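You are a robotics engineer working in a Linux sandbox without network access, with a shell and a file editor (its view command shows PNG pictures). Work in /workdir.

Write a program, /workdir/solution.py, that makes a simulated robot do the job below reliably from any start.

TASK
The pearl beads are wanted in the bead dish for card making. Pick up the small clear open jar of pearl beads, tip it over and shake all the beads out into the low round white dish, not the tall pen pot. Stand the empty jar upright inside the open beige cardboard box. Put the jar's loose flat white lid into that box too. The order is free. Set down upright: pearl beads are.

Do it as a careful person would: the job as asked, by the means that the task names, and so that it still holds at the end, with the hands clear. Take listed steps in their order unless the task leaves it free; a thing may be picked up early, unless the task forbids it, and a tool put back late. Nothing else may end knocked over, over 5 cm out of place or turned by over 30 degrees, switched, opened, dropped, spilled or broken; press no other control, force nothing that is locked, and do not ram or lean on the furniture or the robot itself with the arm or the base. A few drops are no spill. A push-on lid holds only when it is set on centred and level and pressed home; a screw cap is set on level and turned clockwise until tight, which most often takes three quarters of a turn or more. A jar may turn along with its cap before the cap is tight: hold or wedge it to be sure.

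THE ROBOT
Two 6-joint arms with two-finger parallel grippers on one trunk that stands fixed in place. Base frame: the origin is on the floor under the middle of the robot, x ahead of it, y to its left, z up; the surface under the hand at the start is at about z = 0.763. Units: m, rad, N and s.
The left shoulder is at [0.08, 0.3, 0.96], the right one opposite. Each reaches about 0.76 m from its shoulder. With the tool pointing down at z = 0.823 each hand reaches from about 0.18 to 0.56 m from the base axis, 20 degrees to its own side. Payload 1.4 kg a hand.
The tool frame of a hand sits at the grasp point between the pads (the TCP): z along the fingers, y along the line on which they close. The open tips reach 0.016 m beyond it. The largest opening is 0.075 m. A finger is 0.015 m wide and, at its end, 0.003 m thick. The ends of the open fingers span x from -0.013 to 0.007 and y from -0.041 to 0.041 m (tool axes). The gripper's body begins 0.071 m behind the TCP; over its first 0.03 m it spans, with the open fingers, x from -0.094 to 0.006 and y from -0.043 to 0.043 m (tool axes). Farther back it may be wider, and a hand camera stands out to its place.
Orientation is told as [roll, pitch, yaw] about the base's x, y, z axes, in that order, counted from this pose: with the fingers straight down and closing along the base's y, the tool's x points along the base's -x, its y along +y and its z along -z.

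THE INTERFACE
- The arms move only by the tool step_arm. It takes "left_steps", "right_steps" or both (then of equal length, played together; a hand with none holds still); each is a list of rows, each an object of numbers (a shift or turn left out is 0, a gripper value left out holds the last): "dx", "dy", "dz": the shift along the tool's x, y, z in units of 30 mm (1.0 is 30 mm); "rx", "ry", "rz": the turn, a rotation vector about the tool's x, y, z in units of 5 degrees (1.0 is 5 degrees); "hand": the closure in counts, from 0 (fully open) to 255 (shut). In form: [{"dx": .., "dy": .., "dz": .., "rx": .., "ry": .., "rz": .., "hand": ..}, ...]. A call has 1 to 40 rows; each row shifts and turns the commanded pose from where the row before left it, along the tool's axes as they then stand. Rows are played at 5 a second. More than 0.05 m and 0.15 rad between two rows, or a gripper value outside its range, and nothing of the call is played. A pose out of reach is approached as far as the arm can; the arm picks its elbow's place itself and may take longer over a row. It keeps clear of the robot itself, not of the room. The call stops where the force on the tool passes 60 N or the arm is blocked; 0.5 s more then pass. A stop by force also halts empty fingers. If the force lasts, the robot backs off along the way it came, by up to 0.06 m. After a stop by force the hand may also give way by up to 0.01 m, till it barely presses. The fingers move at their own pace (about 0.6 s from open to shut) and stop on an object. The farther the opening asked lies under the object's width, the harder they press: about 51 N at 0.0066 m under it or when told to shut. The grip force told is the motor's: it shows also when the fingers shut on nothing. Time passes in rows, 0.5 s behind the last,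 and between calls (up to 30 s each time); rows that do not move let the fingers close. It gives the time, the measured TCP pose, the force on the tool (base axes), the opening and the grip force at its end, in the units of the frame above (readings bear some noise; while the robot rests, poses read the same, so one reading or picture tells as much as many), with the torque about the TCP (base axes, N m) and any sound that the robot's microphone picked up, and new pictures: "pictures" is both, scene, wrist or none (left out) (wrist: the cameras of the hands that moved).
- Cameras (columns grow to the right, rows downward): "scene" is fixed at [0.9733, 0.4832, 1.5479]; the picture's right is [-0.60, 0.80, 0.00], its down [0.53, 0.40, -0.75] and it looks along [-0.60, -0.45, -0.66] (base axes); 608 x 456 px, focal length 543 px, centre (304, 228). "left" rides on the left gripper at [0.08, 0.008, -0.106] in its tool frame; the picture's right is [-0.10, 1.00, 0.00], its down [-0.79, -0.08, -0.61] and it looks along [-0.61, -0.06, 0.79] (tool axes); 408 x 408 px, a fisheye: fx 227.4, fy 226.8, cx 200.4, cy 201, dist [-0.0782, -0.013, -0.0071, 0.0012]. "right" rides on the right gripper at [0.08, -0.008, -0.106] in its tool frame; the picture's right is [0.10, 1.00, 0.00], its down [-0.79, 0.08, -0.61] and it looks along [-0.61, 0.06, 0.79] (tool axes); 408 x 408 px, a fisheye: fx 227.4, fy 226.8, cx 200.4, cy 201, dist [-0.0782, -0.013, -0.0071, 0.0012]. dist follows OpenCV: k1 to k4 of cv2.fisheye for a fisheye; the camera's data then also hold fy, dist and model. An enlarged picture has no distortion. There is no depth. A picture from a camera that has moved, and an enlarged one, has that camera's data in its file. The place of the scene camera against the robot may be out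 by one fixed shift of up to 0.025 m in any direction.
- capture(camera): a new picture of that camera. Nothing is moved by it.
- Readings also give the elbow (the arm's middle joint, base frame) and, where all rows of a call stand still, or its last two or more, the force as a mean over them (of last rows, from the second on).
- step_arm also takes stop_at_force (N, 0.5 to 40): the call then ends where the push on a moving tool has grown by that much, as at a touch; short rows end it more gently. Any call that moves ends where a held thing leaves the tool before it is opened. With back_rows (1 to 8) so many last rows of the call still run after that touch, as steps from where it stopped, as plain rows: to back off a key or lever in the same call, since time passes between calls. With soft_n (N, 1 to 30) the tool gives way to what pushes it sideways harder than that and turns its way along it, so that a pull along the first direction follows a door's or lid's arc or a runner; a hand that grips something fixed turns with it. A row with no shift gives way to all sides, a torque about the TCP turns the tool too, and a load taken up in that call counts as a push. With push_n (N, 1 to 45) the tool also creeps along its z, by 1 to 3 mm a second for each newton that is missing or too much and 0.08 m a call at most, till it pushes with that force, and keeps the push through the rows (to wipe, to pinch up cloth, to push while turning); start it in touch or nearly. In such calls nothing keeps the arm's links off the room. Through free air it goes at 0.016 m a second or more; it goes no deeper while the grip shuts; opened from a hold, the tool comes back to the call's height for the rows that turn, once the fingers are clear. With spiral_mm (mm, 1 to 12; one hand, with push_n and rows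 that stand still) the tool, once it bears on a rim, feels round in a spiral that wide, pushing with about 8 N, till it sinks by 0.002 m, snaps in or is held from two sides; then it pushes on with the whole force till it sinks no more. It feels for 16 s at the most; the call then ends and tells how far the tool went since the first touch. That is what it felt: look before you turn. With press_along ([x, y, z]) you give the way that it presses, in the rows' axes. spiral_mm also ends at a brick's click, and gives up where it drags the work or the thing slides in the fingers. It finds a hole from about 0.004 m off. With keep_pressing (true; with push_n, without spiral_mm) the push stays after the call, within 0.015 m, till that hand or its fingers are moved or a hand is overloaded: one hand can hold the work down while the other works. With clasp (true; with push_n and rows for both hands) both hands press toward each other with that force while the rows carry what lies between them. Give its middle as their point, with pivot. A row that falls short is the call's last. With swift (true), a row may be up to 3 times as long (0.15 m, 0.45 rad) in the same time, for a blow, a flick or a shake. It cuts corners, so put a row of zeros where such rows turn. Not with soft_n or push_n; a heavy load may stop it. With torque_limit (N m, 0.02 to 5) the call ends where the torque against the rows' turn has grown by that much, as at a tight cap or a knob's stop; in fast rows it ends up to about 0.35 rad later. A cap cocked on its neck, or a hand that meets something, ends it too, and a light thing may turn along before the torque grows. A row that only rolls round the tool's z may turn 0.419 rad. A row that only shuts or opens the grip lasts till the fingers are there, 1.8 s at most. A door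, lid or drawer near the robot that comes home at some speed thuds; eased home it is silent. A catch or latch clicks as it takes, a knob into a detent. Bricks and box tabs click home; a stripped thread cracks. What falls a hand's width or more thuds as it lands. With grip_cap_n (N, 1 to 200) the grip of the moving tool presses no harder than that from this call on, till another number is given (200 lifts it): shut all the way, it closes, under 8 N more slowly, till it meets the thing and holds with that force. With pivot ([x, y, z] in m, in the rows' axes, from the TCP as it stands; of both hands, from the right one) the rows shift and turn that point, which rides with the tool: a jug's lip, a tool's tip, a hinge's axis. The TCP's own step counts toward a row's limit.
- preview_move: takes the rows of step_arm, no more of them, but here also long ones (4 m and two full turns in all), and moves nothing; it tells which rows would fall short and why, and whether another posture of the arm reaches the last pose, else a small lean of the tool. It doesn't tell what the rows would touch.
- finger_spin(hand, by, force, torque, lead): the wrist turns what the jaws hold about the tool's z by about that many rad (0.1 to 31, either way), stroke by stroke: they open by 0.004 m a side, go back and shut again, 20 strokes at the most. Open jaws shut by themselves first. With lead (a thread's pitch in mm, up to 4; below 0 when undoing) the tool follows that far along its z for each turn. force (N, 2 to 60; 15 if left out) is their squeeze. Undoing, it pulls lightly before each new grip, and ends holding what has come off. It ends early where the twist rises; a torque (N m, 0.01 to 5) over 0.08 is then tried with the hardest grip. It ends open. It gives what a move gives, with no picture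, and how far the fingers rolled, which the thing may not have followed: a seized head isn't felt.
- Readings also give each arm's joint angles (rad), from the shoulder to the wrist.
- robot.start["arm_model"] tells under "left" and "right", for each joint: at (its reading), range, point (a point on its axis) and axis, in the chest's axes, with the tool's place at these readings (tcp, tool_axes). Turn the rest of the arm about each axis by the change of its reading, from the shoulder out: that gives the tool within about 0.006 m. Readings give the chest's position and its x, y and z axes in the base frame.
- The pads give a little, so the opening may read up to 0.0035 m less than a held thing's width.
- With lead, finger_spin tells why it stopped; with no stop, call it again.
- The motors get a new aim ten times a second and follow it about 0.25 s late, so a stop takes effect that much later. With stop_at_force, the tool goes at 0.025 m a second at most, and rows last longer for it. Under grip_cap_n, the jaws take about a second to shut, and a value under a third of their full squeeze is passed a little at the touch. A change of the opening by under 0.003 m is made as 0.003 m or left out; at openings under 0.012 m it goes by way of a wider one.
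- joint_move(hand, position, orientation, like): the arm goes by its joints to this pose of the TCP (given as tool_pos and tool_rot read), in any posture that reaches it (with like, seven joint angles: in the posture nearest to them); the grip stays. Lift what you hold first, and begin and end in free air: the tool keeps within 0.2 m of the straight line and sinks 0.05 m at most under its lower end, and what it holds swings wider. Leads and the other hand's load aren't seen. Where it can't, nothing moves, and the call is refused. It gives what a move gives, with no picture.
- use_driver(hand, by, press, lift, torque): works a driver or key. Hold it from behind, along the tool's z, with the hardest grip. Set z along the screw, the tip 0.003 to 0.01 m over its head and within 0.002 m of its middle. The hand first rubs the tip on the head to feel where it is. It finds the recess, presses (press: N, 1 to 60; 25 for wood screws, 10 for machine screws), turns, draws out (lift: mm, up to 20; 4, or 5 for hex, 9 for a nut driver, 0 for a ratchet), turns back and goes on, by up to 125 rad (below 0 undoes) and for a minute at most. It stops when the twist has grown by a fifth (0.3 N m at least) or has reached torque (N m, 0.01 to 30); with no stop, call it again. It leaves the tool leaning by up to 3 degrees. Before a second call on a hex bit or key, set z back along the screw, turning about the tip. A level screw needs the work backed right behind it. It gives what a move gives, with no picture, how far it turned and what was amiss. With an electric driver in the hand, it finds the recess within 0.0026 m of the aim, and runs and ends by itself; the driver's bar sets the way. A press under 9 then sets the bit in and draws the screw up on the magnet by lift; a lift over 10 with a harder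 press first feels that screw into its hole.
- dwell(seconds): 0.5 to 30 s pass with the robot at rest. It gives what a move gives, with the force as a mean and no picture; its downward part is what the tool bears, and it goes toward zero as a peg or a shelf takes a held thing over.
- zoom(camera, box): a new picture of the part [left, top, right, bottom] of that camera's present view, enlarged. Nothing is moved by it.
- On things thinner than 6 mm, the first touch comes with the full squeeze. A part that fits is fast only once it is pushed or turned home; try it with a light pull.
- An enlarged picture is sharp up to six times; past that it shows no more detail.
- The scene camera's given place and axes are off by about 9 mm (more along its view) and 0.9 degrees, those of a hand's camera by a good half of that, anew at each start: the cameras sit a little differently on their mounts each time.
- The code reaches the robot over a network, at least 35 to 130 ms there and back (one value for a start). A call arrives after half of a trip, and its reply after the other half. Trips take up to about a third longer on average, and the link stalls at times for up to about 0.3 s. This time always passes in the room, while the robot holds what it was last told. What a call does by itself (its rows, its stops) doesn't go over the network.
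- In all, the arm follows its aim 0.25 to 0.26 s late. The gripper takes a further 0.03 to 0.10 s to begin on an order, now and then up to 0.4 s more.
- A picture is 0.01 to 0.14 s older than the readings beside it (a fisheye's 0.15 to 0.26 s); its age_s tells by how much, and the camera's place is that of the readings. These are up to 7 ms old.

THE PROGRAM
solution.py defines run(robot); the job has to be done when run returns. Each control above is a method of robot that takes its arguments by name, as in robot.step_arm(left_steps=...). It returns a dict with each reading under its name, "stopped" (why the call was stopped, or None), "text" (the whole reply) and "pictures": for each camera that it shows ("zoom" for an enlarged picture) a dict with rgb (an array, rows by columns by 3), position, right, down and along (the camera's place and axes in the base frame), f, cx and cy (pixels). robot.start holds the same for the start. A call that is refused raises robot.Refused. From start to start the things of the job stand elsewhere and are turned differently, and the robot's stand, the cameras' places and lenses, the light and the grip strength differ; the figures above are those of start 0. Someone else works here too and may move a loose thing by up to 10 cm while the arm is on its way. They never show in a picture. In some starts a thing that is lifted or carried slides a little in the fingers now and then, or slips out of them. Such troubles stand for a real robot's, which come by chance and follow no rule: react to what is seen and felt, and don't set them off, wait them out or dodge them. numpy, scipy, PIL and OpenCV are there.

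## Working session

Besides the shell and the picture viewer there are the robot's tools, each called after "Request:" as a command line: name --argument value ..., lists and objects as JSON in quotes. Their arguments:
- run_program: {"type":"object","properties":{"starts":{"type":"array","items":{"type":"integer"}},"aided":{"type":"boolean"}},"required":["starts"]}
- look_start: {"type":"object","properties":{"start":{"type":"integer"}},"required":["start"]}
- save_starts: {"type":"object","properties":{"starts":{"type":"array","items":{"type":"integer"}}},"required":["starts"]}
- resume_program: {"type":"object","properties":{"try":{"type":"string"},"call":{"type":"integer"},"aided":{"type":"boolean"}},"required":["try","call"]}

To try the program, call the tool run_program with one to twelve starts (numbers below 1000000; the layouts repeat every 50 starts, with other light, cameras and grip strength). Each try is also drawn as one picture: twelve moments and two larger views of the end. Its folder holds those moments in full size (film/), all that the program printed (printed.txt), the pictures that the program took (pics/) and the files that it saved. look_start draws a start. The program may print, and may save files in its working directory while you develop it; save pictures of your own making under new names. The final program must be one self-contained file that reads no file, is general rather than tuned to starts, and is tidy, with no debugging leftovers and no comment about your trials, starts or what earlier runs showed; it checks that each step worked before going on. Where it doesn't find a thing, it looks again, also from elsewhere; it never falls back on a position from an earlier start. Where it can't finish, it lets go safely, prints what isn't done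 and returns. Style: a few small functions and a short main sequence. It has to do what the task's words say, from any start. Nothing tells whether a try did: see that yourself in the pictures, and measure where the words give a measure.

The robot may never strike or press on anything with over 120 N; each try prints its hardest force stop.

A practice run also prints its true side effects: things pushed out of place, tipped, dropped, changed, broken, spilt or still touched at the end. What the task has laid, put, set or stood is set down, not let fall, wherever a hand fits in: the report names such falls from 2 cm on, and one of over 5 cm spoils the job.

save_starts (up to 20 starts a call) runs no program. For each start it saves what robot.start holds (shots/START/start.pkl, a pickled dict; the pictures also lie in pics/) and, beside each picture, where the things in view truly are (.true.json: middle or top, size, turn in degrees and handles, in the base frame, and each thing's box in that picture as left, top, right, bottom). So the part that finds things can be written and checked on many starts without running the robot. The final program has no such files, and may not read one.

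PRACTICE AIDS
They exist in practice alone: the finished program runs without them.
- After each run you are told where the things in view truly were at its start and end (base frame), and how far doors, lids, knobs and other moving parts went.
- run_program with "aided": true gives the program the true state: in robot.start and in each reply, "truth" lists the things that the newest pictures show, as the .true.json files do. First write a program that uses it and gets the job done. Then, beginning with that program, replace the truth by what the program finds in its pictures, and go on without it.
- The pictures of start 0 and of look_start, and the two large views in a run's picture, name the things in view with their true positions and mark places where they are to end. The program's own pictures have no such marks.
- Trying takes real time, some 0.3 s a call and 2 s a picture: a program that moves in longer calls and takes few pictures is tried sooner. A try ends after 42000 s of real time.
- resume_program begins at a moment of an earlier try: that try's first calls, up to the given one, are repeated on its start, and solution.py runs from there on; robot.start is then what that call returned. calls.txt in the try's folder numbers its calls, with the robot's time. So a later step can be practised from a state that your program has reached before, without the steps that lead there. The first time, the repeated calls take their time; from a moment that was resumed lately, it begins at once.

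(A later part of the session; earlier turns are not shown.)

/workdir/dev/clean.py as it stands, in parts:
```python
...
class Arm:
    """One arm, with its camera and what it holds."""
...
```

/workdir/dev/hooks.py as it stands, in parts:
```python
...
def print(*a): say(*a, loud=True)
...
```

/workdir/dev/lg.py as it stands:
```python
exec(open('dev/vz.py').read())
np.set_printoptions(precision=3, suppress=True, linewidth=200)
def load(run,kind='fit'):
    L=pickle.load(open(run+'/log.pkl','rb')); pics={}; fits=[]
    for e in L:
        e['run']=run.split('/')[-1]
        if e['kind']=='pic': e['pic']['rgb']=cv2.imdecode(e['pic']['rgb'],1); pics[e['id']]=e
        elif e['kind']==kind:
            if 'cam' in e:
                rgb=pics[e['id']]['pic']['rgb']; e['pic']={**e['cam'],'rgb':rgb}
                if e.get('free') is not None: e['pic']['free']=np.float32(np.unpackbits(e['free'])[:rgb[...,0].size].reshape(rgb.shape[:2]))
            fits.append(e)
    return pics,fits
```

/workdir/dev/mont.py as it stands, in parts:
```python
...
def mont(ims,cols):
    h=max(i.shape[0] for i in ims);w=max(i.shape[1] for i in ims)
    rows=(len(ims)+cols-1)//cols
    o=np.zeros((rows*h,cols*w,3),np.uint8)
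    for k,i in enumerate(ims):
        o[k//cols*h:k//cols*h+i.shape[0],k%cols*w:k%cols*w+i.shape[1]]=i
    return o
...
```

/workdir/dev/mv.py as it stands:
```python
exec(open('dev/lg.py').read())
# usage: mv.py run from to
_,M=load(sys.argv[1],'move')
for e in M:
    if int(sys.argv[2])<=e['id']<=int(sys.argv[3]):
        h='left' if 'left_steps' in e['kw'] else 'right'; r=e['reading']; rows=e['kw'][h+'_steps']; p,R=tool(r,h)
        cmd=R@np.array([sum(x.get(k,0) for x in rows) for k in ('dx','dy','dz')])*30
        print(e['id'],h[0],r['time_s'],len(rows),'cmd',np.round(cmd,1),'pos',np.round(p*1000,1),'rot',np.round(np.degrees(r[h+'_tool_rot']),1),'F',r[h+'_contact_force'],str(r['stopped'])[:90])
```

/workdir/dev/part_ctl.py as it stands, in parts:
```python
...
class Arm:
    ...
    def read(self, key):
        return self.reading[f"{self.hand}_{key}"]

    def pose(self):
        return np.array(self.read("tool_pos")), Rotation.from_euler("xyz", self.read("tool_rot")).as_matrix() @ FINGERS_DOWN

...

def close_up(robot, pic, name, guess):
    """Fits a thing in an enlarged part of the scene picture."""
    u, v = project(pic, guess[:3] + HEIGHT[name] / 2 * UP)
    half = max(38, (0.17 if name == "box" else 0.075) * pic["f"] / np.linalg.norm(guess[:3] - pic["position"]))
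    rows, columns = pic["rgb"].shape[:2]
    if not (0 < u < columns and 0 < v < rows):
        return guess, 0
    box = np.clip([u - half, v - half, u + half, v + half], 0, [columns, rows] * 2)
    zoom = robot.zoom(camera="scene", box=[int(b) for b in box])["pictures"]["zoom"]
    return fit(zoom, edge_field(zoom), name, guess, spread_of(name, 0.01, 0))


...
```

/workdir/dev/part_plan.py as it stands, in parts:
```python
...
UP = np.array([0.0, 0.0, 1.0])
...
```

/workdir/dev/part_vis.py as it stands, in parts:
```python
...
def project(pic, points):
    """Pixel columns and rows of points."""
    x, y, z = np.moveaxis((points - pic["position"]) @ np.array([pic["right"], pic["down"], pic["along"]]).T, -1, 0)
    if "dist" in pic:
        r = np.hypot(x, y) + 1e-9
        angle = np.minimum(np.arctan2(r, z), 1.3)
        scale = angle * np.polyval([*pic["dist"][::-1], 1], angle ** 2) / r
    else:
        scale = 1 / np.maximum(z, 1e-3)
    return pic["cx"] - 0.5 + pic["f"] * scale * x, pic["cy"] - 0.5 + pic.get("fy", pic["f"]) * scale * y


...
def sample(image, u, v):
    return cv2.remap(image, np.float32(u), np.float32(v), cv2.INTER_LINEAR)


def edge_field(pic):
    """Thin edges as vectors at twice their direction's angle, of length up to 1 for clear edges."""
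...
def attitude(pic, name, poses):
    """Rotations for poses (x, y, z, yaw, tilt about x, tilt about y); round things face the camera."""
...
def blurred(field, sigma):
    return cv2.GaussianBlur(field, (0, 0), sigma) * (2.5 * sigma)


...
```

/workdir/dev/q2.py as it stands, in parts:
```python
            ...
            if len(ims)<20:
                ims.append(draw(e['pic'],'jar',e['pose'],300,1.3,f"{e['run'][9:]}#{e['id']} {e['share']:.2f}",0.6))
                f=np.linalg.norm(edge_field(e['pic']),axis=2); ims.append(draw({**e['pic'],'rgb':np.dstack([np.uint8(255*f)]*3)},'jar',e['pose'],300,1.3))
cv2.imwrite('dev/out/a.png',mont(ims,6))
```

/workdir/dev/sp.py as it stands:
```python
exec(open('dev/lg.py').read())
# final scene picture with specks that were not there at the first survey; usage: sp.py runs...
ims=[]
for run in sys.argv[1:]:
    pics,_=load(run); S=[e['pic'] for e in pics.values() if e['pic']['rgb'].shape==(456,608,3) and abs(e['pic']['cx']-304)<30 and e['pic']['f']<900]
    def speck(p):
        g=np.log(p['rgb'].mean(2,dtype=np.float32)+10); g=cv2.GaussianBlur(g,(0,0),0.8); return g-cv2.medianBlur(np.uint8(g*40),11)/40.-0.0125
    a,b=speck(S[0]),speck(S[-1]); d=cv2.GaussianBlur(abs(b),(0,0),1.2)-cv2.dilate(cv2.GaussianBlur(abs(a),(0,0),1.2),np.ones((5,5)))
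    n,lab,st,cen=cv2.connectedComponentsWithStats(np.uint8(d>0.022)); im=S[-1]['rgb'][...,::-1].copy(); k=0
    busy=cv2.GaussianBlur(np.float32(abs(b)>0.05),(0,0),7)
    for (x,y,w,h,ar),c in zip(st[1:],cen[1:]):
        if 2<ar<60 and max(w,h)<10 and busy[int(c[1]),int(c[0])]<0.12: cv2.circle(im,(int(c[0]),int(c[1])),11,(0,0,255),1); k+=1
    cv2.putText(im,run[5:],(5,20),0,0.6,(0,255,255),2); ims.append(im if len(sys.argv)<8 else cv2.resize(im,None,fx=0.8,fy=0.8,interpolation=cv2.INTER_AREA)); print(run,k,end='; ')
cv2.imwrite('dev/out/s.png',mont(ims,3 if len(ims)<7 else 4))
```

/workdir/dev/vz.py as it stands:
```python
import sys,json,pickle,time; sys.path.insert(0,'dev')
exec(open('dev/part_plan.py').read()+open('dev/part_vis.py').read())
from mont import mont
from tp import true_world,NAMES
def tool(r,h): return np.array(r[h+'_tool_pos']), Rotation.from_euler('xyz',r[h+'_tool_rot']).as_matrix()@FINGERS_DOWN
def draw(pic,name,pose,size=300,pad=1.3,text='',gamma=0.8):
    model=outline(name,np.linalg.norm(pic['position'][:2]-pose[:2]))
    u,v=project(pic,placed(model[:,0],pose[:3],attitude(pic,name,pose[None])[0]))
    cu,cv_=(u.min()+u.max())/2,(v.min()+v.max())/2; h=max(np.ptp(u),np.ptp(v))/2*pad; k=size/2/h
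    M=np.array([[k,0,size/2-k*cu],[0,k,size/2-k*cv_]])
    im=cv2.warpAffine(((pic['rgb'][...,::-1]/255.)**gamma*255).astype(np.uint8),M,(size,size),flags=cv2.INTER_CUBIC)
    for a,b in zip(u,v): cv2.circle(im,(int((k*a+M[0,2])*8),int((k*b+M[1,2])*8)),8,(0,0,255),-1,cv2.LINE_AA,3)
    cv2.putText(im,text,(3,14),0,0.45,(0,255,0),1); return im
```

View /workdir/runs/010_start7/film.png

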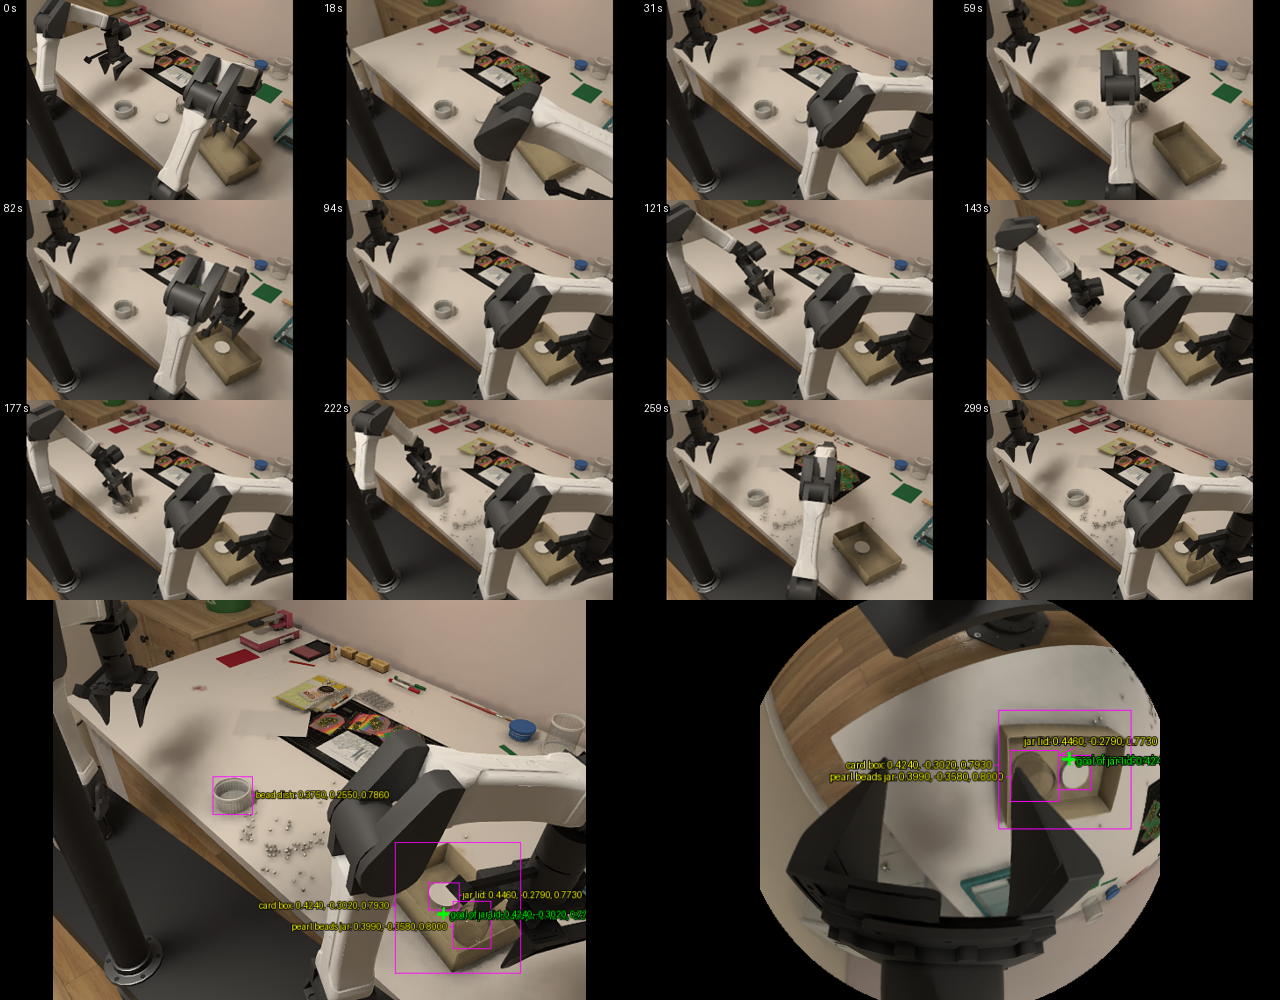

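```bash
cd /workdir; python - <<'E'
import sys,glob; sys.argv=['']
exec(open('dev/lg.py').read())
ims=[];b=[]
for run in sorted(glob.glob('runs/0[01][90]_*')):
    pics,fits=load(run)
    for e in fits:
        if e['who']=='sight' and e['name']=='dish' and len([1 for i in ims])<12 and e['by'][1]=='home_in':
            if run.endswith(('t2','t5','t7','t32')) and e['id']>125 and not run.endswith('t32'): continue
            ims.append(draw(e['pic'],'dish',e['pose'],300,1.5,f"{e['run'][9:]}#{e['id']} {e['share']:.2f}",0.7))
    if run.endswith(('t2','t5')):
        for e in load(run,'bead')[1]:
            im=cv2.resize(e['pic']['rgb'][100:260,125:285,::-1],(300,300),interpolation=cv2.INTER_CUBIC); im=np.uint8(255*(im/255)**0.7); cv2.putText(im,f"{e['run'][9:]}#{e['id']} {e['value']:.2f}",(3,14),0,0.5,(0,255,0),1); b.append(im)
cv2.imwrite('dev/out/a.png',mont(ims+b,6))
E
python dev/mv.py runs/010_start2 40 46 | cut -c1-140; python dev/mv.py runs/010_start5 37 42| cut -c1-140;python dev/mv.py runs/010_start5 159 162| cut -c1-140
```

```text
41 l 61.6 3 cmd [ 21.  -47.7 -22.9] pos [525.7  11.6 889. ] rot [ -0.4 -33.1 -56.2] F [-2.1, 1.4, 0.2] None
42 l 63.4 6 cmd [  5.5  -4.3 -42.5] pos [531.6   6.9 849. ] rot [ -0.9 -32.3 -55.7] F [-1.4, 0.3, 0.3] None
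43 l 65.1 6 cmd [  5.8  -7.9 -43.4] pos [537.9  -1.5 806.7] rot [ -0.3 -32.7 -56.1] F [-1.9, 0.9, 2.2] None
44 l 66.6 22 cmd [  0.  -0. -44.] pos [538.4  -1.3 800. ] rot [ -0.3 -32.8 -56.1] F [3.2, -2.2, -0.6] stopped in row 5 (left hand): the forc
45 l 67.5 19 cmd [ -0.3   0.3 -38. ] pos [537.    0.1 800.3] rot [ -0.4 -32.1 -55.7] F [-4.9, 2.3, -0.4] stopped in row 2 (left hand): the f
46 l 69.1 19 cmd [  0.2  -0.2 -38. ] pos [538.2  -1.2 799.6] rot [ -0.2 -32.5 -55.7] F [2.4, -0.5, 0.4] stopped in row 5 (left hand): the fo
37 r 49.3 1 cmd [-2.8 -4.  -5.2] pos [ 556.1 -110.6  828.4] rot [  0.4 -46.8 -40.7] F [2.2, 1.3, 1.3] None
38 r 50.0 1 cmd [1.  0.1 4.5] pos [ 556.6 -110.7  831.8] rot [  0.2 -46.8 -40.7] F [0.4, 2.2, 0.0] None
39 r 51.8 6 cmd [ 10.9  -8.  -39.8] pos [ 568.1 -118.   796.8] rot [  1.5 -47.  -41.9] F [-1.6, 0.1, 1.8] None
40 r 52.9 24 cmd [ -0.5  -0.3 -48. ] pos [ 565.7 -119.5  791.1] rot [  0.5 -46.8 -41.2] F [-4.2, -2.7, -0.9] stopped in row 3 (right hand): 
41 r 53.9 21 cmd [ -0.   -0.1 -42. ] pos [ 565.7 -119.6  791.6] rot [  0.4 -46.8 -41.1] F [-3.3, -2.7, -0.1] stopped in row 2 (right hand): 
42 r 54.9 21 cmd [ -0.   0. -42.] pos [ 565.7 -119.5  791.8] rot [  0.4 -46.8 -41.1] F [-0.8, -1.1, 0.2] stopped in row 2 (right hand): the 
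159 l 215.0 1 cmd [-3.6  1.4 -2.2] pos [462.4 161.  851.3] rot [ -0.1 -57.1 -19. ] F [0.4, -0.6, -2.8] None
160 l 216.6 5 cmd [ 13.4  -5.9 -28.7] pos [470.1 156.7 819.6] rot [  0.2 -56.1 -19.5] F [-4.8, 2.1, 3.0] None
161 l 217.3 1 cmd [ 6.1 -1.7  3.4] pos [477.2 154.4 823.4] rot [  0.2 -57.4 -19.5] F [-2.2, 1.3, 2.7] None
162 l 218.8 33 cmd [ -0.7   0.2 -66. ] pos [476.  154.4 815.3] rot [  0.2 -56.8 -19.5] F [0.7, 0.6, -0.1] stopped in row 4 (left hand): the 
```

View /workdir/dev/out/a.png

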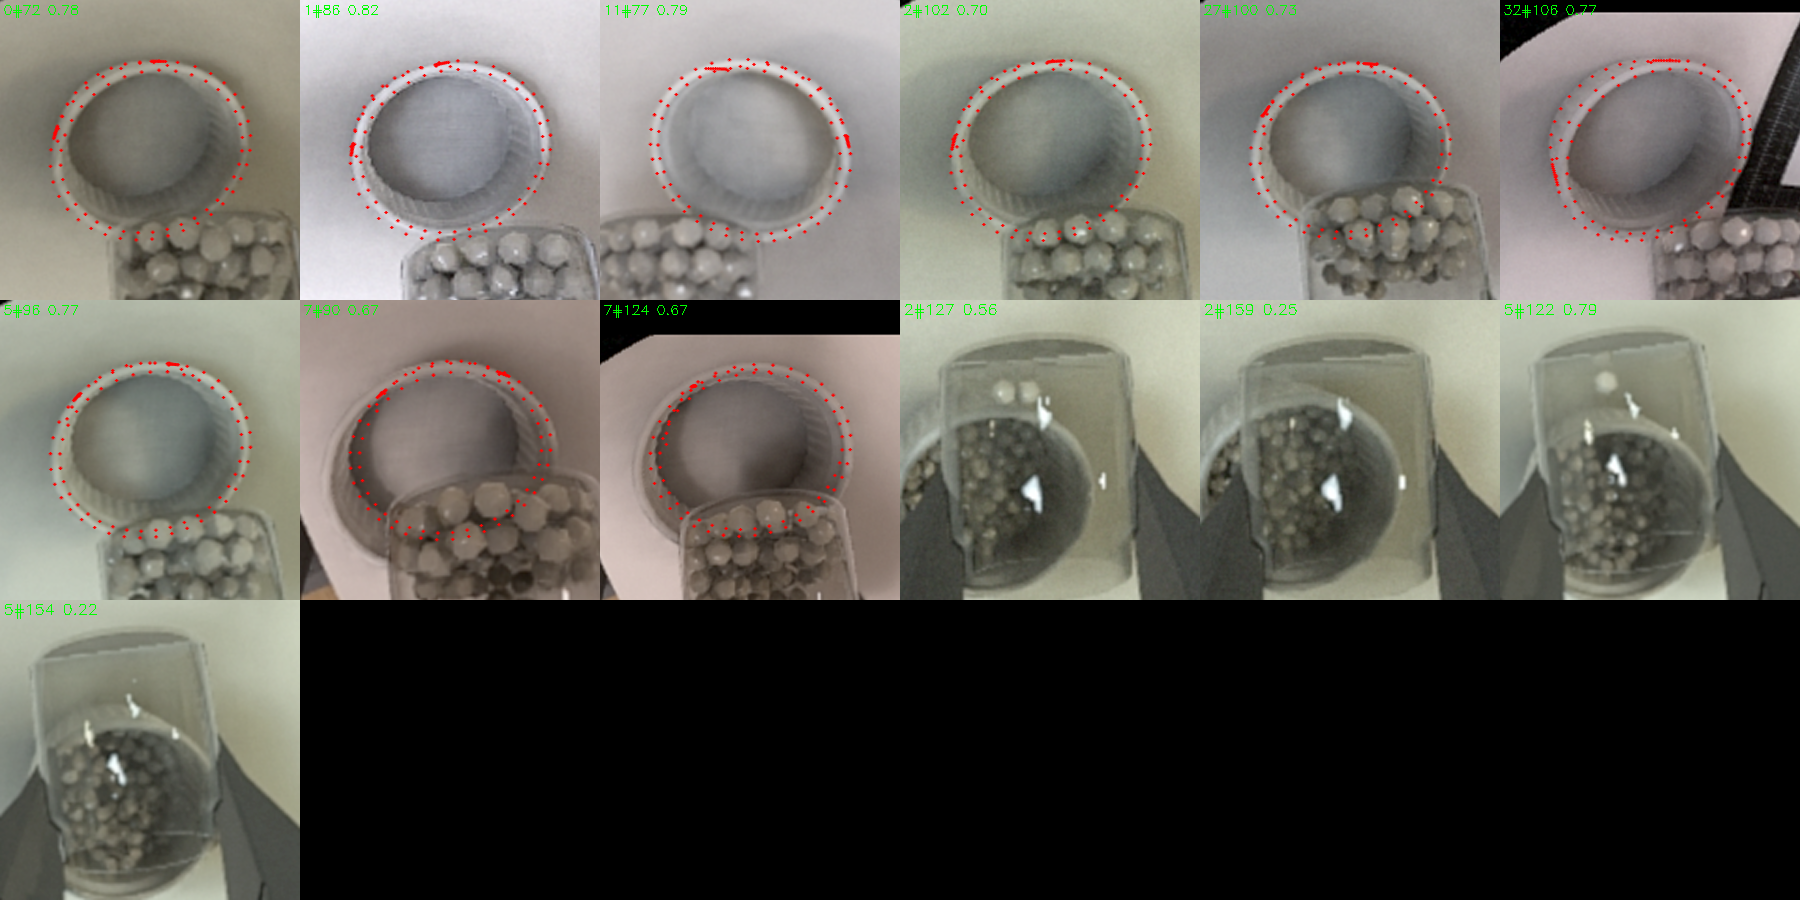

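```bash
cd /workdir; cat > dev/q3.py <<'E'
import sys,glob
exec(open('dev/lg.py').read())
rs=np.arange(0.028,0.0485,0.00025); zs=np.arange(-0.002,0.05,0.0005); a=np.radians(np.arange(0,360,6))
acc={k:np.zeros((2,len(zs),len(rs))) for k in ('wrist','scene')}; zooms=[]
for run in sorted(glob.glob('runs/0*')):
    if run<'runs/006' or run[5:8] in('007','008'): continue
    for e in load(run)[1]:
        if e['name']!='dish' or e['who'] not in('sight','close_up') or e['share']<(0.69 if e['who']=='sight' and run>'runs/009' else 0.62): continue
        pic=e['pic']; pose=e['pose'].copy()
        if run<'runs/010': pose[:3]=pic['position']+(pose[:3]+0.045*UP-pic['position'])*1.016-0.0455*UP
        k='wrist' if e['who']=='sight' and run>'runs/009' else 'scene'
        if e['who']=='close_up' and len(zooms)<3 and run>'runs/010' and e['id']<12: zooms.append(draw(pic,'dish',pose,416,1.2))
        R=attitude(pic,'dish',pose[None])[0]; F=blurred(edge_field(pic),0.8); eye=(pic['position']-pose[:3])@R
        Z,Rr,A=np.meshgrid(zs,rs,a,indexing='ij'); P=np.stack([Rr*np.cos(A),Rr*np.sin(A),Z],-1); T=np.stack([-np.sin(A),np.cos(A),0*A],-1)
        sh=(0.046-P[...,2])/(eye[2]-P[...,2]); X=P[...,:2]+sh[...,None]*(eye[:2]-P[...,:2])
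        vis=(np.hypot(X[...,0],X[...,1])<0.040)&(Rr<0.042)|(Z>0.042)|((Rr>0.040)&(P[...,:2]@eye[:2]>Rr**2))
        u,v=project(pic,pose[:3]+P@R.T); u2,v2=project(pic,pose[:3]+(P+1e-3*T)@R.T); du,dv=u2-u,v2-v
        ed=sample(F,u.reshape(-1,len(a)),v.reshape(-1,len(a))).reshape(u.shape+(2,)); m=(ed[...,0]*(dv*dv-du*du)-ed[...,1]*2*du*dv)/(du*du+dv*dv)
        if 'free' in pic: vis=vis*sample(pic['free'],u.reshape(-1,len(a)),v.reshape(-1,len(a))).reshape(u.shape)
        acc[k][0]+=(m*vis).sum(-1); acc[k][1]+=vis.sum(-1)
ims=[]
for k,(s,n) in acc.items():
    h=s/(n+0.1*n.max()); im=cv2.applyColorMap(np.uint8(np.clip(h/h.max(),0,1)*255),cv2.COLORMAP_JET); im=cv2.resize(im[::-1],None,fx=4,fy=4,interpolation=cv2.INTER_NEAREST); ims.append(im)
    pk=(h==cv2.dilate(h,np.ones((7,5))))&(h>0.25); print(k,[(round(rs[j]*1000,1),round(zs[i]*1000,1),round(h[i,j],2)) for i,j in zip(*np.nonzero(pk))])
cv2.imwrite('dev/out/a.png',mont(ims+zooms,5))
E
python dev/q3.py | sed 's/np.float64//g'
```

```text
wrist [((41.3), (1.0), (0.34)), ((42.0), (7.0), (0.53)), ((47.3), (10.5), (0.31)), ((36.3), (12.0), (0.3)), ((43.3), (22.0), (0.57)), ((36.8), (24.5), (0.33)), ((43.5), (25.0), (0.57)), ((48.3), (27.0), (0.28)), ((43.8), (28.5), (0.57)), ((44.0), (31.5), (0.57)), ((40.0), (33.5), (0.32)), ((44.3), (34.5), (0.57)), ((38.5), (36.0), (0.4)), ((44.5), (39.0), (0.57)), ((44.5), (44.5), (0.61)), ((40.5), (46.0), (0.7))]
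scene [((43.0), (1.0), (0.4)), ((45.5), (4.0), (0.28)), ((45.5), (7.0), (0.26)), ((41.8), (33.5), (0.28)), ((40.5), (34.5), (0.28)), ((38.5), (37.0), (0.38)), ((40.8), (40.5), (0.33)), ((43.0), (42.5), (0.39)), ((39.3), (43.0), (0.34)), ((44.8), (44.5), (0.51)), ((40.5), (45.5), (0.58)), ((42.3), (46.0), (0.37)), ((43.0), (47.0), (0.38)), ((42.0), (48.0), (0.37))]
```

View /workdir/dev/out/a.png

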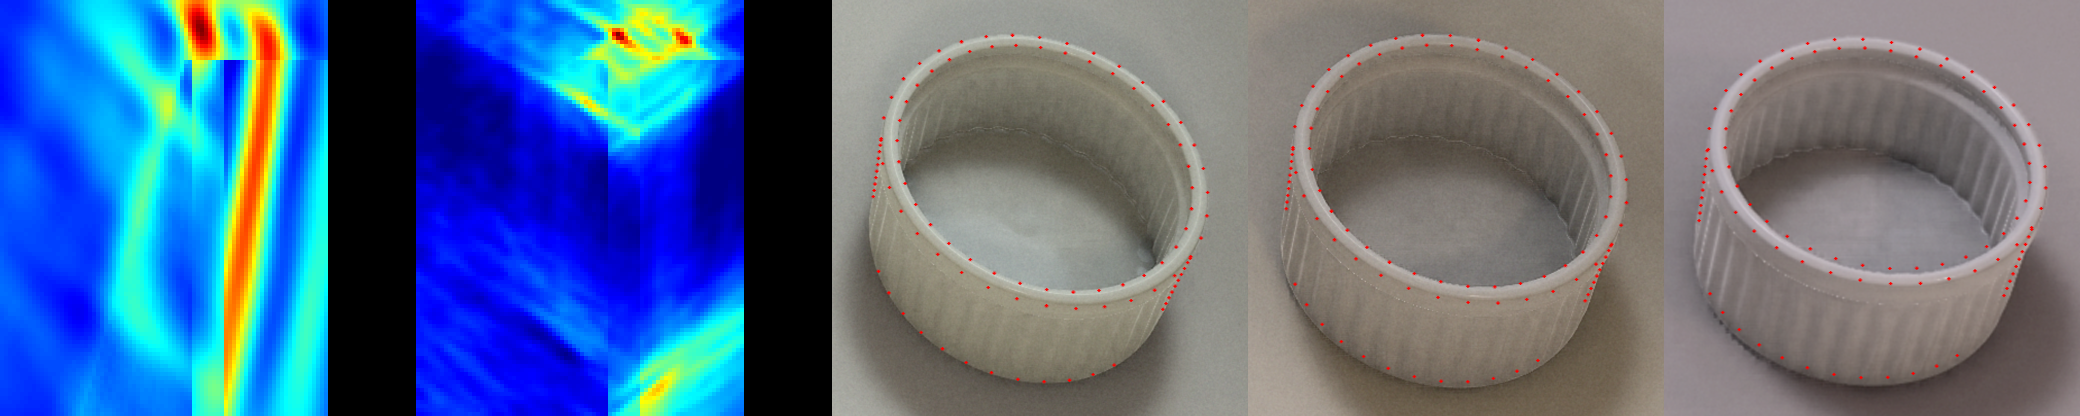

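```bash
cd /workdir; python dev/sp.py runs/009_start0 runs/009_start1 runs/010_start{2,5,11,27}; cat > dev/e5.py <<'E'
def run(robot):
    r=robot.start; hand='left' if r['left_grip_width']<0.065 else 'right'
    a=Arm(robot,hand)
    def show(tag):
        r=a.reading; t={t['name']:(t['centre'],t.get('tilt')) for t in r.get('truth',[]) if t['name'] in('jar lid','card box','pearl beads jar') and 'centre' in t}
        print(tag,r['time_s'],np.round(a.pose()[0]*1000),a.read('contact_force'),r['stopped'],list(t.values()))
    robot.capture(camera='scene'); a.reading=robot.dwell(seconds=0.5); show('start')
    for k in range(4):
        a.reading=robot.step_arm(**{hand+'_steps':[{}]*5},push_n=2,press_along=[float(x) for x in -UP@a.pose()[1]]); show('push')
    print(a.reading['text'][:300])
E
cat dev/clean.py dev/e5.py > solution.py
```

```text
runs/009_start0 1; runs/009_start1 7; runs/010_start2 13; runs/010_start5 1; runs/010_start11 13; runs/010_start27 3; 
```

View /workdir/dev/out/s.png

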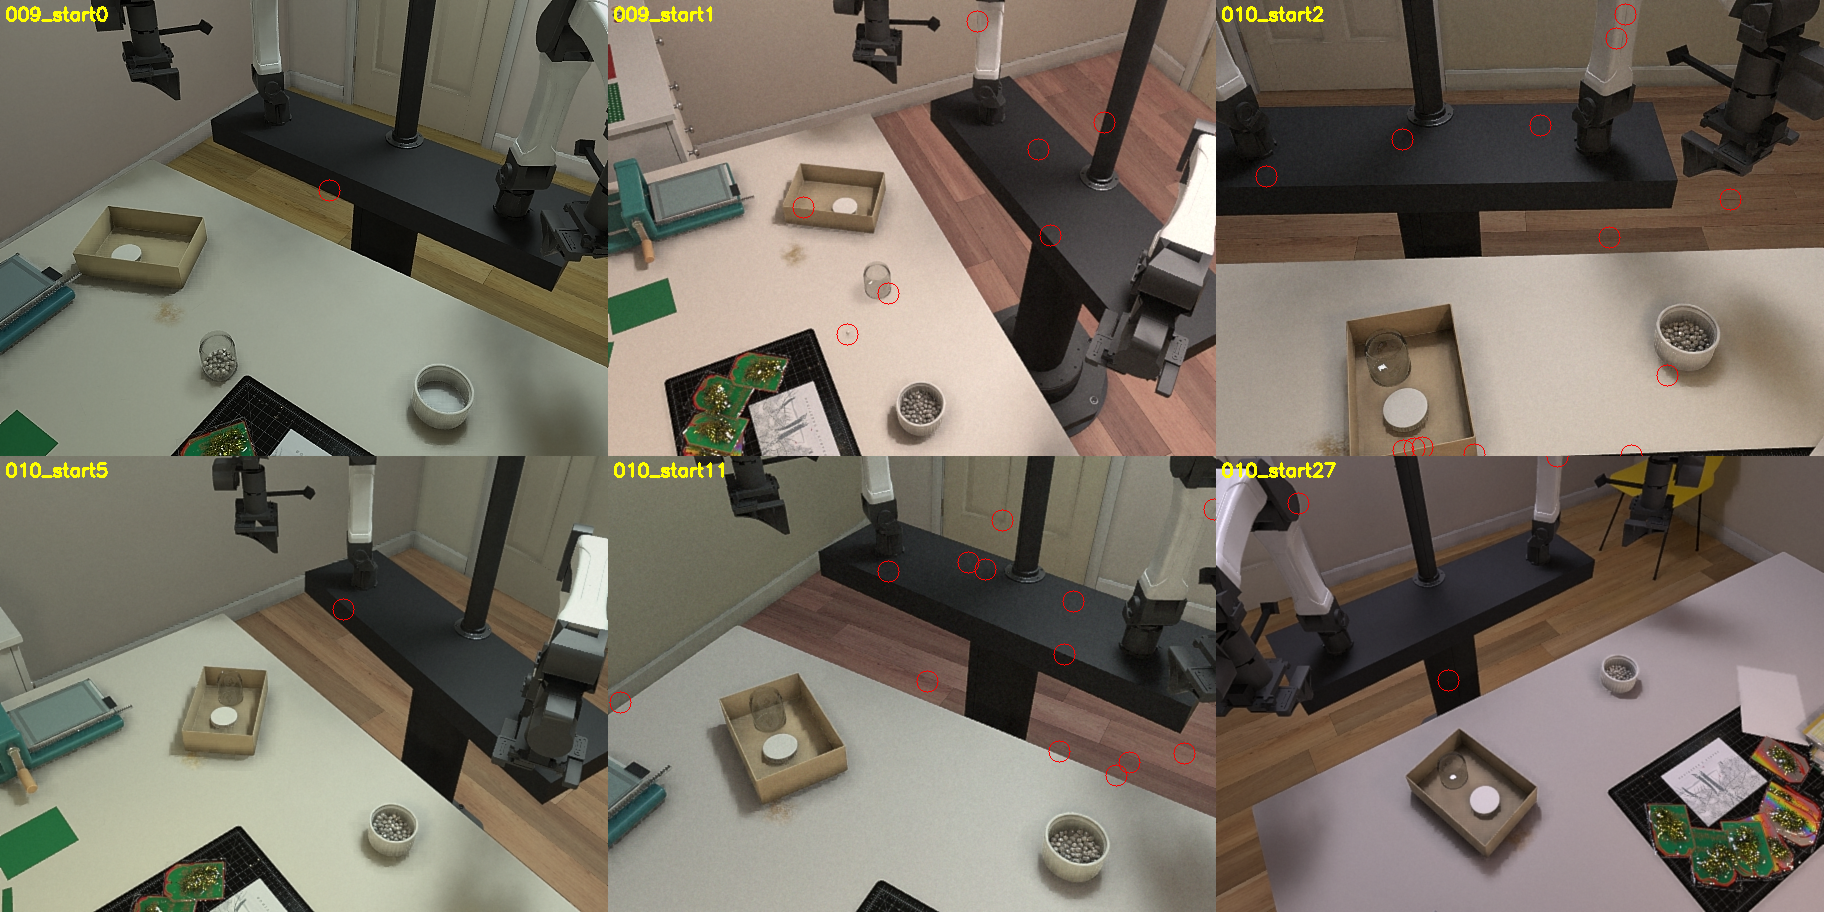

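Request:
resume_program --try "runs/010_start5" --call 39 --aided true

```text
start 5: the program ran to its end; ended at 59 s after 6 calls; force stops 0; side effects: jar pearls/cap is still touched; picture: runs/011_start5/film.png
truly, at the start (base frame, m): pearl beads jar middle [0.492, 0.058, 0.789], turned -79.0 degrees; bead dish middle [0.433, 0.326, 0.779], turned 148.0 degrees; card box top [0.553, -0.119, 0.757], turned -37.0 degrees; jar lid middle [0.474, 0.161, 0.762], turned -83.0 degrees; card box middle [0.553, -0.119, 0.786], turned -37.0 degrees; cover of the winter card middle [0.738, 0.373, 0.759], turned to -0.0 degrees (shut 0.0, open 170.0); gift tag middle [0.785, 0.221, 0.765], turned -117.0 degrees; craft mat middle [0.788, 0.399, 0.757], turned -83.0 degrees; paper sheet middle [0.639, 0.639, 0.757], its own corners [[0.604, 0.762, 0.756], [0.512, 0.657, 0.756], [0.675, 0.515, 0.759], [0.767, 0.621, 0.759]], 100% lying open; paper sheet middle [0.642, 0.644, 0.758], its own corners [[0.603, 0.766, 0.756], [0.514, 0.659, 0.756], [0.68, 0.521, 0.759], [0.769, 0.628, 0.759]], 100% lying open
truly, at the end (base frame, m): pearl beads jar middle [0.492, 0.058, 0.789], turned -79.0 degrees; bead dish middle [0.433, 0.326, 0.779], turned 148.0 degrees; jar lid middle [0.57, -0.118, 0.767], turned -136.0 degrees; card box middle [0.553, -0.119, 0.786], turned -37.0 degrees; press cover plate middle [0.872, -0.285, 0.798], turned to 0.0 degrees (shut 0.0, open 108.0); press bed middle [0.874, -0.283, 0.79], slid to 0.0 (shut 0.0, open 0.25); gift tag middle [0.785, 0.221, 0.765], turned -117.0 degrees; press crank middle [0.983, -0.145, 0.805], turned to 0.0 degrees (shut 0.0, open 1800.0)
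truly, parts that move: cover of the winter card turns from 0 (shut) to 170 (open) degrees: -0 at the start, -0 to -0 on the way, -0 at the end; press cover plate turns from 0 (shut) to 108 (open) degrees: 0 at the start, 0 to 0 on the way, 0 at the end; press bed slides from 0 (shut) to 250 (open) mm: 0 at the start, 0 to 0 on the way, 0 at the end; press crank turns from 0 (shut) to 1800 (open) degrees: 0 at the start, 0 to 0 on the way, 0 at the end
start 52.9 [ 568. -118.  797.] [-0.8, 0.6, 1.7] None [([0.492, 0.058, 0.789], 0), ([0.568, -0.118, 0.788], 2), ([0.553, -0.119, 0.786], 0)]
push 54.5 [ 568. -119.  781.] [-1.4, -0.4, 1.3] None [([0.492, 0.058, 0.789], 0), ([0.567, -0.119, 0.773], 2), ([0.553, -0.119, 0.786], 0)]
push 56.0 [ 569. -118.  775.] [-0.6, 0.1, 2.6] None [([0.492, 0.058, 0.789], 0), ([0.569, -0.118, 0.767], 2), ([0.553, -0.119, 0.786], 0)]
push 57.6 [ 569. -118.  775.] [-1.1, -0.3, 4.5] None [([0.492, 0.058, 0.789], 0), ([0.569, -0.118, 0.767], 2), ([0.553, -0.119, 0.786], 0)]
push 59.2 [ 570. -118.  775.] [-3.1, -1.7, 5.3] None [([0.492, 0.058, 0.789], 0), ([0.569, -0.118, 0.767], 2), ([0.553, -0.119, 0.786], 0)]
time_s: 59.2
left_tool_pos: [0.2574, 0.4375, 0.9809]
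left_tool_rot: [-0.003, -0.004, 0.609]
left_contact_force: [0.5, 0.4, -0.8]
left_mean force: [1.08, 0.35, -1.01]
left_ft_torque: [-0.03, 0.05, 0.0]
left_grip_width: 0.0749
left_grasp_force: 0.1
left_joint angles: [-0.611, 0.044, 0.0, 1.777, 1.318,
```

```bash
cd /workdir; python - <<'E'
import sys,glob; sys.argv=['']
exec(open('dev/lg.py').read())
ims=[]
for run in sorted(glob.glob('runs/010_*')):
    pics,fits=load(run)
    for e in fits:
        if e['who']=='sight' and e['name']=='jar' and e['by'][1]=='check_box':
            ims.append(draw(e['pic'],'jar',e['pose'],280,2.0,f"{e['run'][9:]}#{e['id']} {e['share']:.2f}",0.7))
for run in ('runs/010_start11','runs/010_start7','runs/010_start27'):
    for e in load(run)[1]:
        if e['who']=='check_hold' and e['name']=='jar' and e['id']>140 and e['spread'][0]>0.002 and len(ims)<12:
            ims.append(draw(e['pic'],'jar',e['pose'],280,1.4,f"{e['run'][9:]}#{e['id']} {e['share']:.2f}",0.7))
cv2.imwrite('dev/out/a.png',mont(ims,6))
E
sed -n '/#141 plan_grip/,/#164/p' runs/010_start11/detail.txt | grep -v search| cut -c1-130;  sed -n '/#202 /,/#21[0-9] /p' runs/010_start32/detail.txt | cut -c1-130; grep -h "check_hold.* jar" runs/010_*/detail.txt | awk 'NR%2==1{a=$4} NR%2==0{$2="";$3="";print a,$0}' | tr -s ' ' | paste - - - | cut -c1-170
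```

```text
  #141 plan_grip ['jar'] 14 right 4
  #145 sight<home_in<pick jar 0.71 d=[-3, 12, -1] [0.  4.  1.9] off [-10, 24, 11]
  #148 sight<home_in<pick jar 0.72 d=[-4, 5, 0] [0.  4.2 1. ] off [-9, 18, 10]
  #150 sight<home_in<pick jar 0.71 d=[-2, 4, 0] [0.  4.8 1.2] off [-9, 16, 9]
  #152 t=223.0 fingers right 0 w=0.0565 F=[0.7, 2.6, 1.6]
  #155 check_hold<pick<next_step jar 0.44 d=[3, 1, 1] [ 0.   0.3 -0.2] 
  #155 check_hold<pick<next_step jar 0.55 d=[-1, 2, -1] [ 0.   0.4 10. ] 
  #155 plan_put ['right', 'jar'] 13 [ 0.55  -0.153  0.771] 64.63765275425402
  #157 check_hold<put<next_step jar 0.40 d=[2, 1, -1] [0.  0.4 0.8] 
  #157 check_hold<put<next_step jar 0.43 d=[1, 1, -3] [0.  0.2 5.3] 
  #158 sight<home_in<put box 0.58 d=[14, -9, 4] [156.3   2.3  -1.5] off [6, 2, 14]
  #158 plan_put ['right', 'jar'] 11 [ 0.56  -0.169  0.769] 62.647656357520624
  #163 lower dz -11 stopped F [1.8, 0.1, 0.5] true foot [ 0.559 -0.179  0.763] 11
  #164 [truth] jar moved by [3, 9, -5] tilt 0
  #202 [truth] jar moved by [-2, -1, -7] tilt 0
  #202 t=306.6 fingers right 0.069 w=0.0693 F=[-7.0, -1.5, -0.3]
  #205 t=311.8 fingers right 0.075 w=0.075 F=[-0.7, 0.6, -1.1]
  #208 sight<home_in<check_box box 0.77 d=[3, 1, 3] [88.7  1.4 -1. ] off [4, 1, 7]
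  #209 sight<check_box<next_step lid 0.69 d=[3, 5, 1] [ 0.   0.8 -1.1] off [2, 2, 7]
  #209 sight<check_box<next_step jar 0.36 d=[0, 5, -10] [ 0.   1.7 -0.3] off [5, 4, 5]
  #214 close_up<survey<look_around dish 0.70 d=[-1, -4, 6] [0. 0. 0.] off [19, 8, 8]
0.41 #72 0.42 d=[2, 2, 0] [ 0. 1.6 -0.6]	0.43 #76 0.45 d=[3, 2, 1] [ 0. 1.1 -2.8]	0.35 #103 0.42 d=[4, 3, 1] [ 0. 1. -2.9]
0.44 #155 0.55 d=[-1, 2, -1] [ 0. 0.4 10. ]	0.40 #157 0.43 d=[1, 1, -3] [0. 0.2 5.3]	0.51 #97 0.52 d=[2, 1, 1] [ 0. 1.7 -1.3]
0.49 #101 0.49 d=[1, 1, 2] [ 0. -0. -1.]	0.53 #126 0.53 d=[1, 1, 2] [ 0. 1. -0.8]	0.51 #132 0.51 d=[1, 1, 2] [ 0. 0.2 -1.1]
0.50 #158 0.50 d=[1, 2, 2] [ 0. 0.9 -0.5]	0.51 #162 0.51 d=[1, 1, 3] [ 0. 1. -0.6]	0.58 #65 0.58 d=[0, -2, -1] [ 0. -1.4 0.4]
0.48 #94 0.48 d=[0, 0, 1] [ 0. -0.3 1. ]	0.49 #99 0.48 d=[3, -1, 2] [ 0. -0.4 1.8]	0.51 #124 0.51 d=[2, 0, 1] [ 0. -0.1 -0. ]
0.49 #153 0.49 d=[1, 0, -1] [ 0. -0.3 1.3]	0.43 #155 0.52 d=[-2, -1, -15] [ 0. -1. 0.6]	0.39 #175 0.56 d=[-2, 0, -15] [ 0. -0.9 1.4]
0.51 #100 0.52 d=[-3, 2, 0] [0. 0.2 2.3]	0.40 #105 0.41 d=[1, 0, 2] [ 0. -0.6 1.6]	0.44 #134 0.44 d=[0, 0, 0] [ 0. -0.3 1.2]
0.54 #172 0.58 d=[-4, 1, -1] [ 0. -0.1 3.9]	0.52 #174 0.53 d=[0, 1, -3] [ 0. 0.2 -1.4]	0.53 #195 0.53 d=[1, 1, -3] [ 0. -0.7 -1.1]
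0.53 #91 0.53 d=[1, -1, 0] [ 0. -1.3 0. ]	0.51 #95 0.53 d=[5, -1, 1] [ 0. -1.2 -0.1]	0.48 #121 0.48 d=[3, 0, 0] [ 0. -0.3 -0.8]
0.50 #127 0.52 d=[5, -1, 1] [ 0. -0.9 0.3]	0.51 #153 0.52 d=[3, -1, 0] [ 0. -0.2 -1. ]	0.43 #199 0.46 d=[3, 1, -1] [ 0. 0.7 -7.2]
0.43 #201 0.50 d=[4, 1, -2] [ 0. 0.7 -4. ]	0.52 #85 0.53 d=[-1, -1, 1] [ 0. -0.8 2.7]	0.55 #89 0.56 d=[-2, -1, 1] [ 0. -1.4 3.2]
0.58 #123 0.58 d=[-2, 0, 1] [ 0. -1. 1.1]	0.56 #156 0.56 d=[0, -1, 1] [ 0. -0.7 1.7]	0.51 #189 0.52 d=[2, -1, 4] [ 0. -0.6 -1.5]
0.51 #191 0.52 d=[4, -1, -1] [ 0. -0.5 -1.9]		
```

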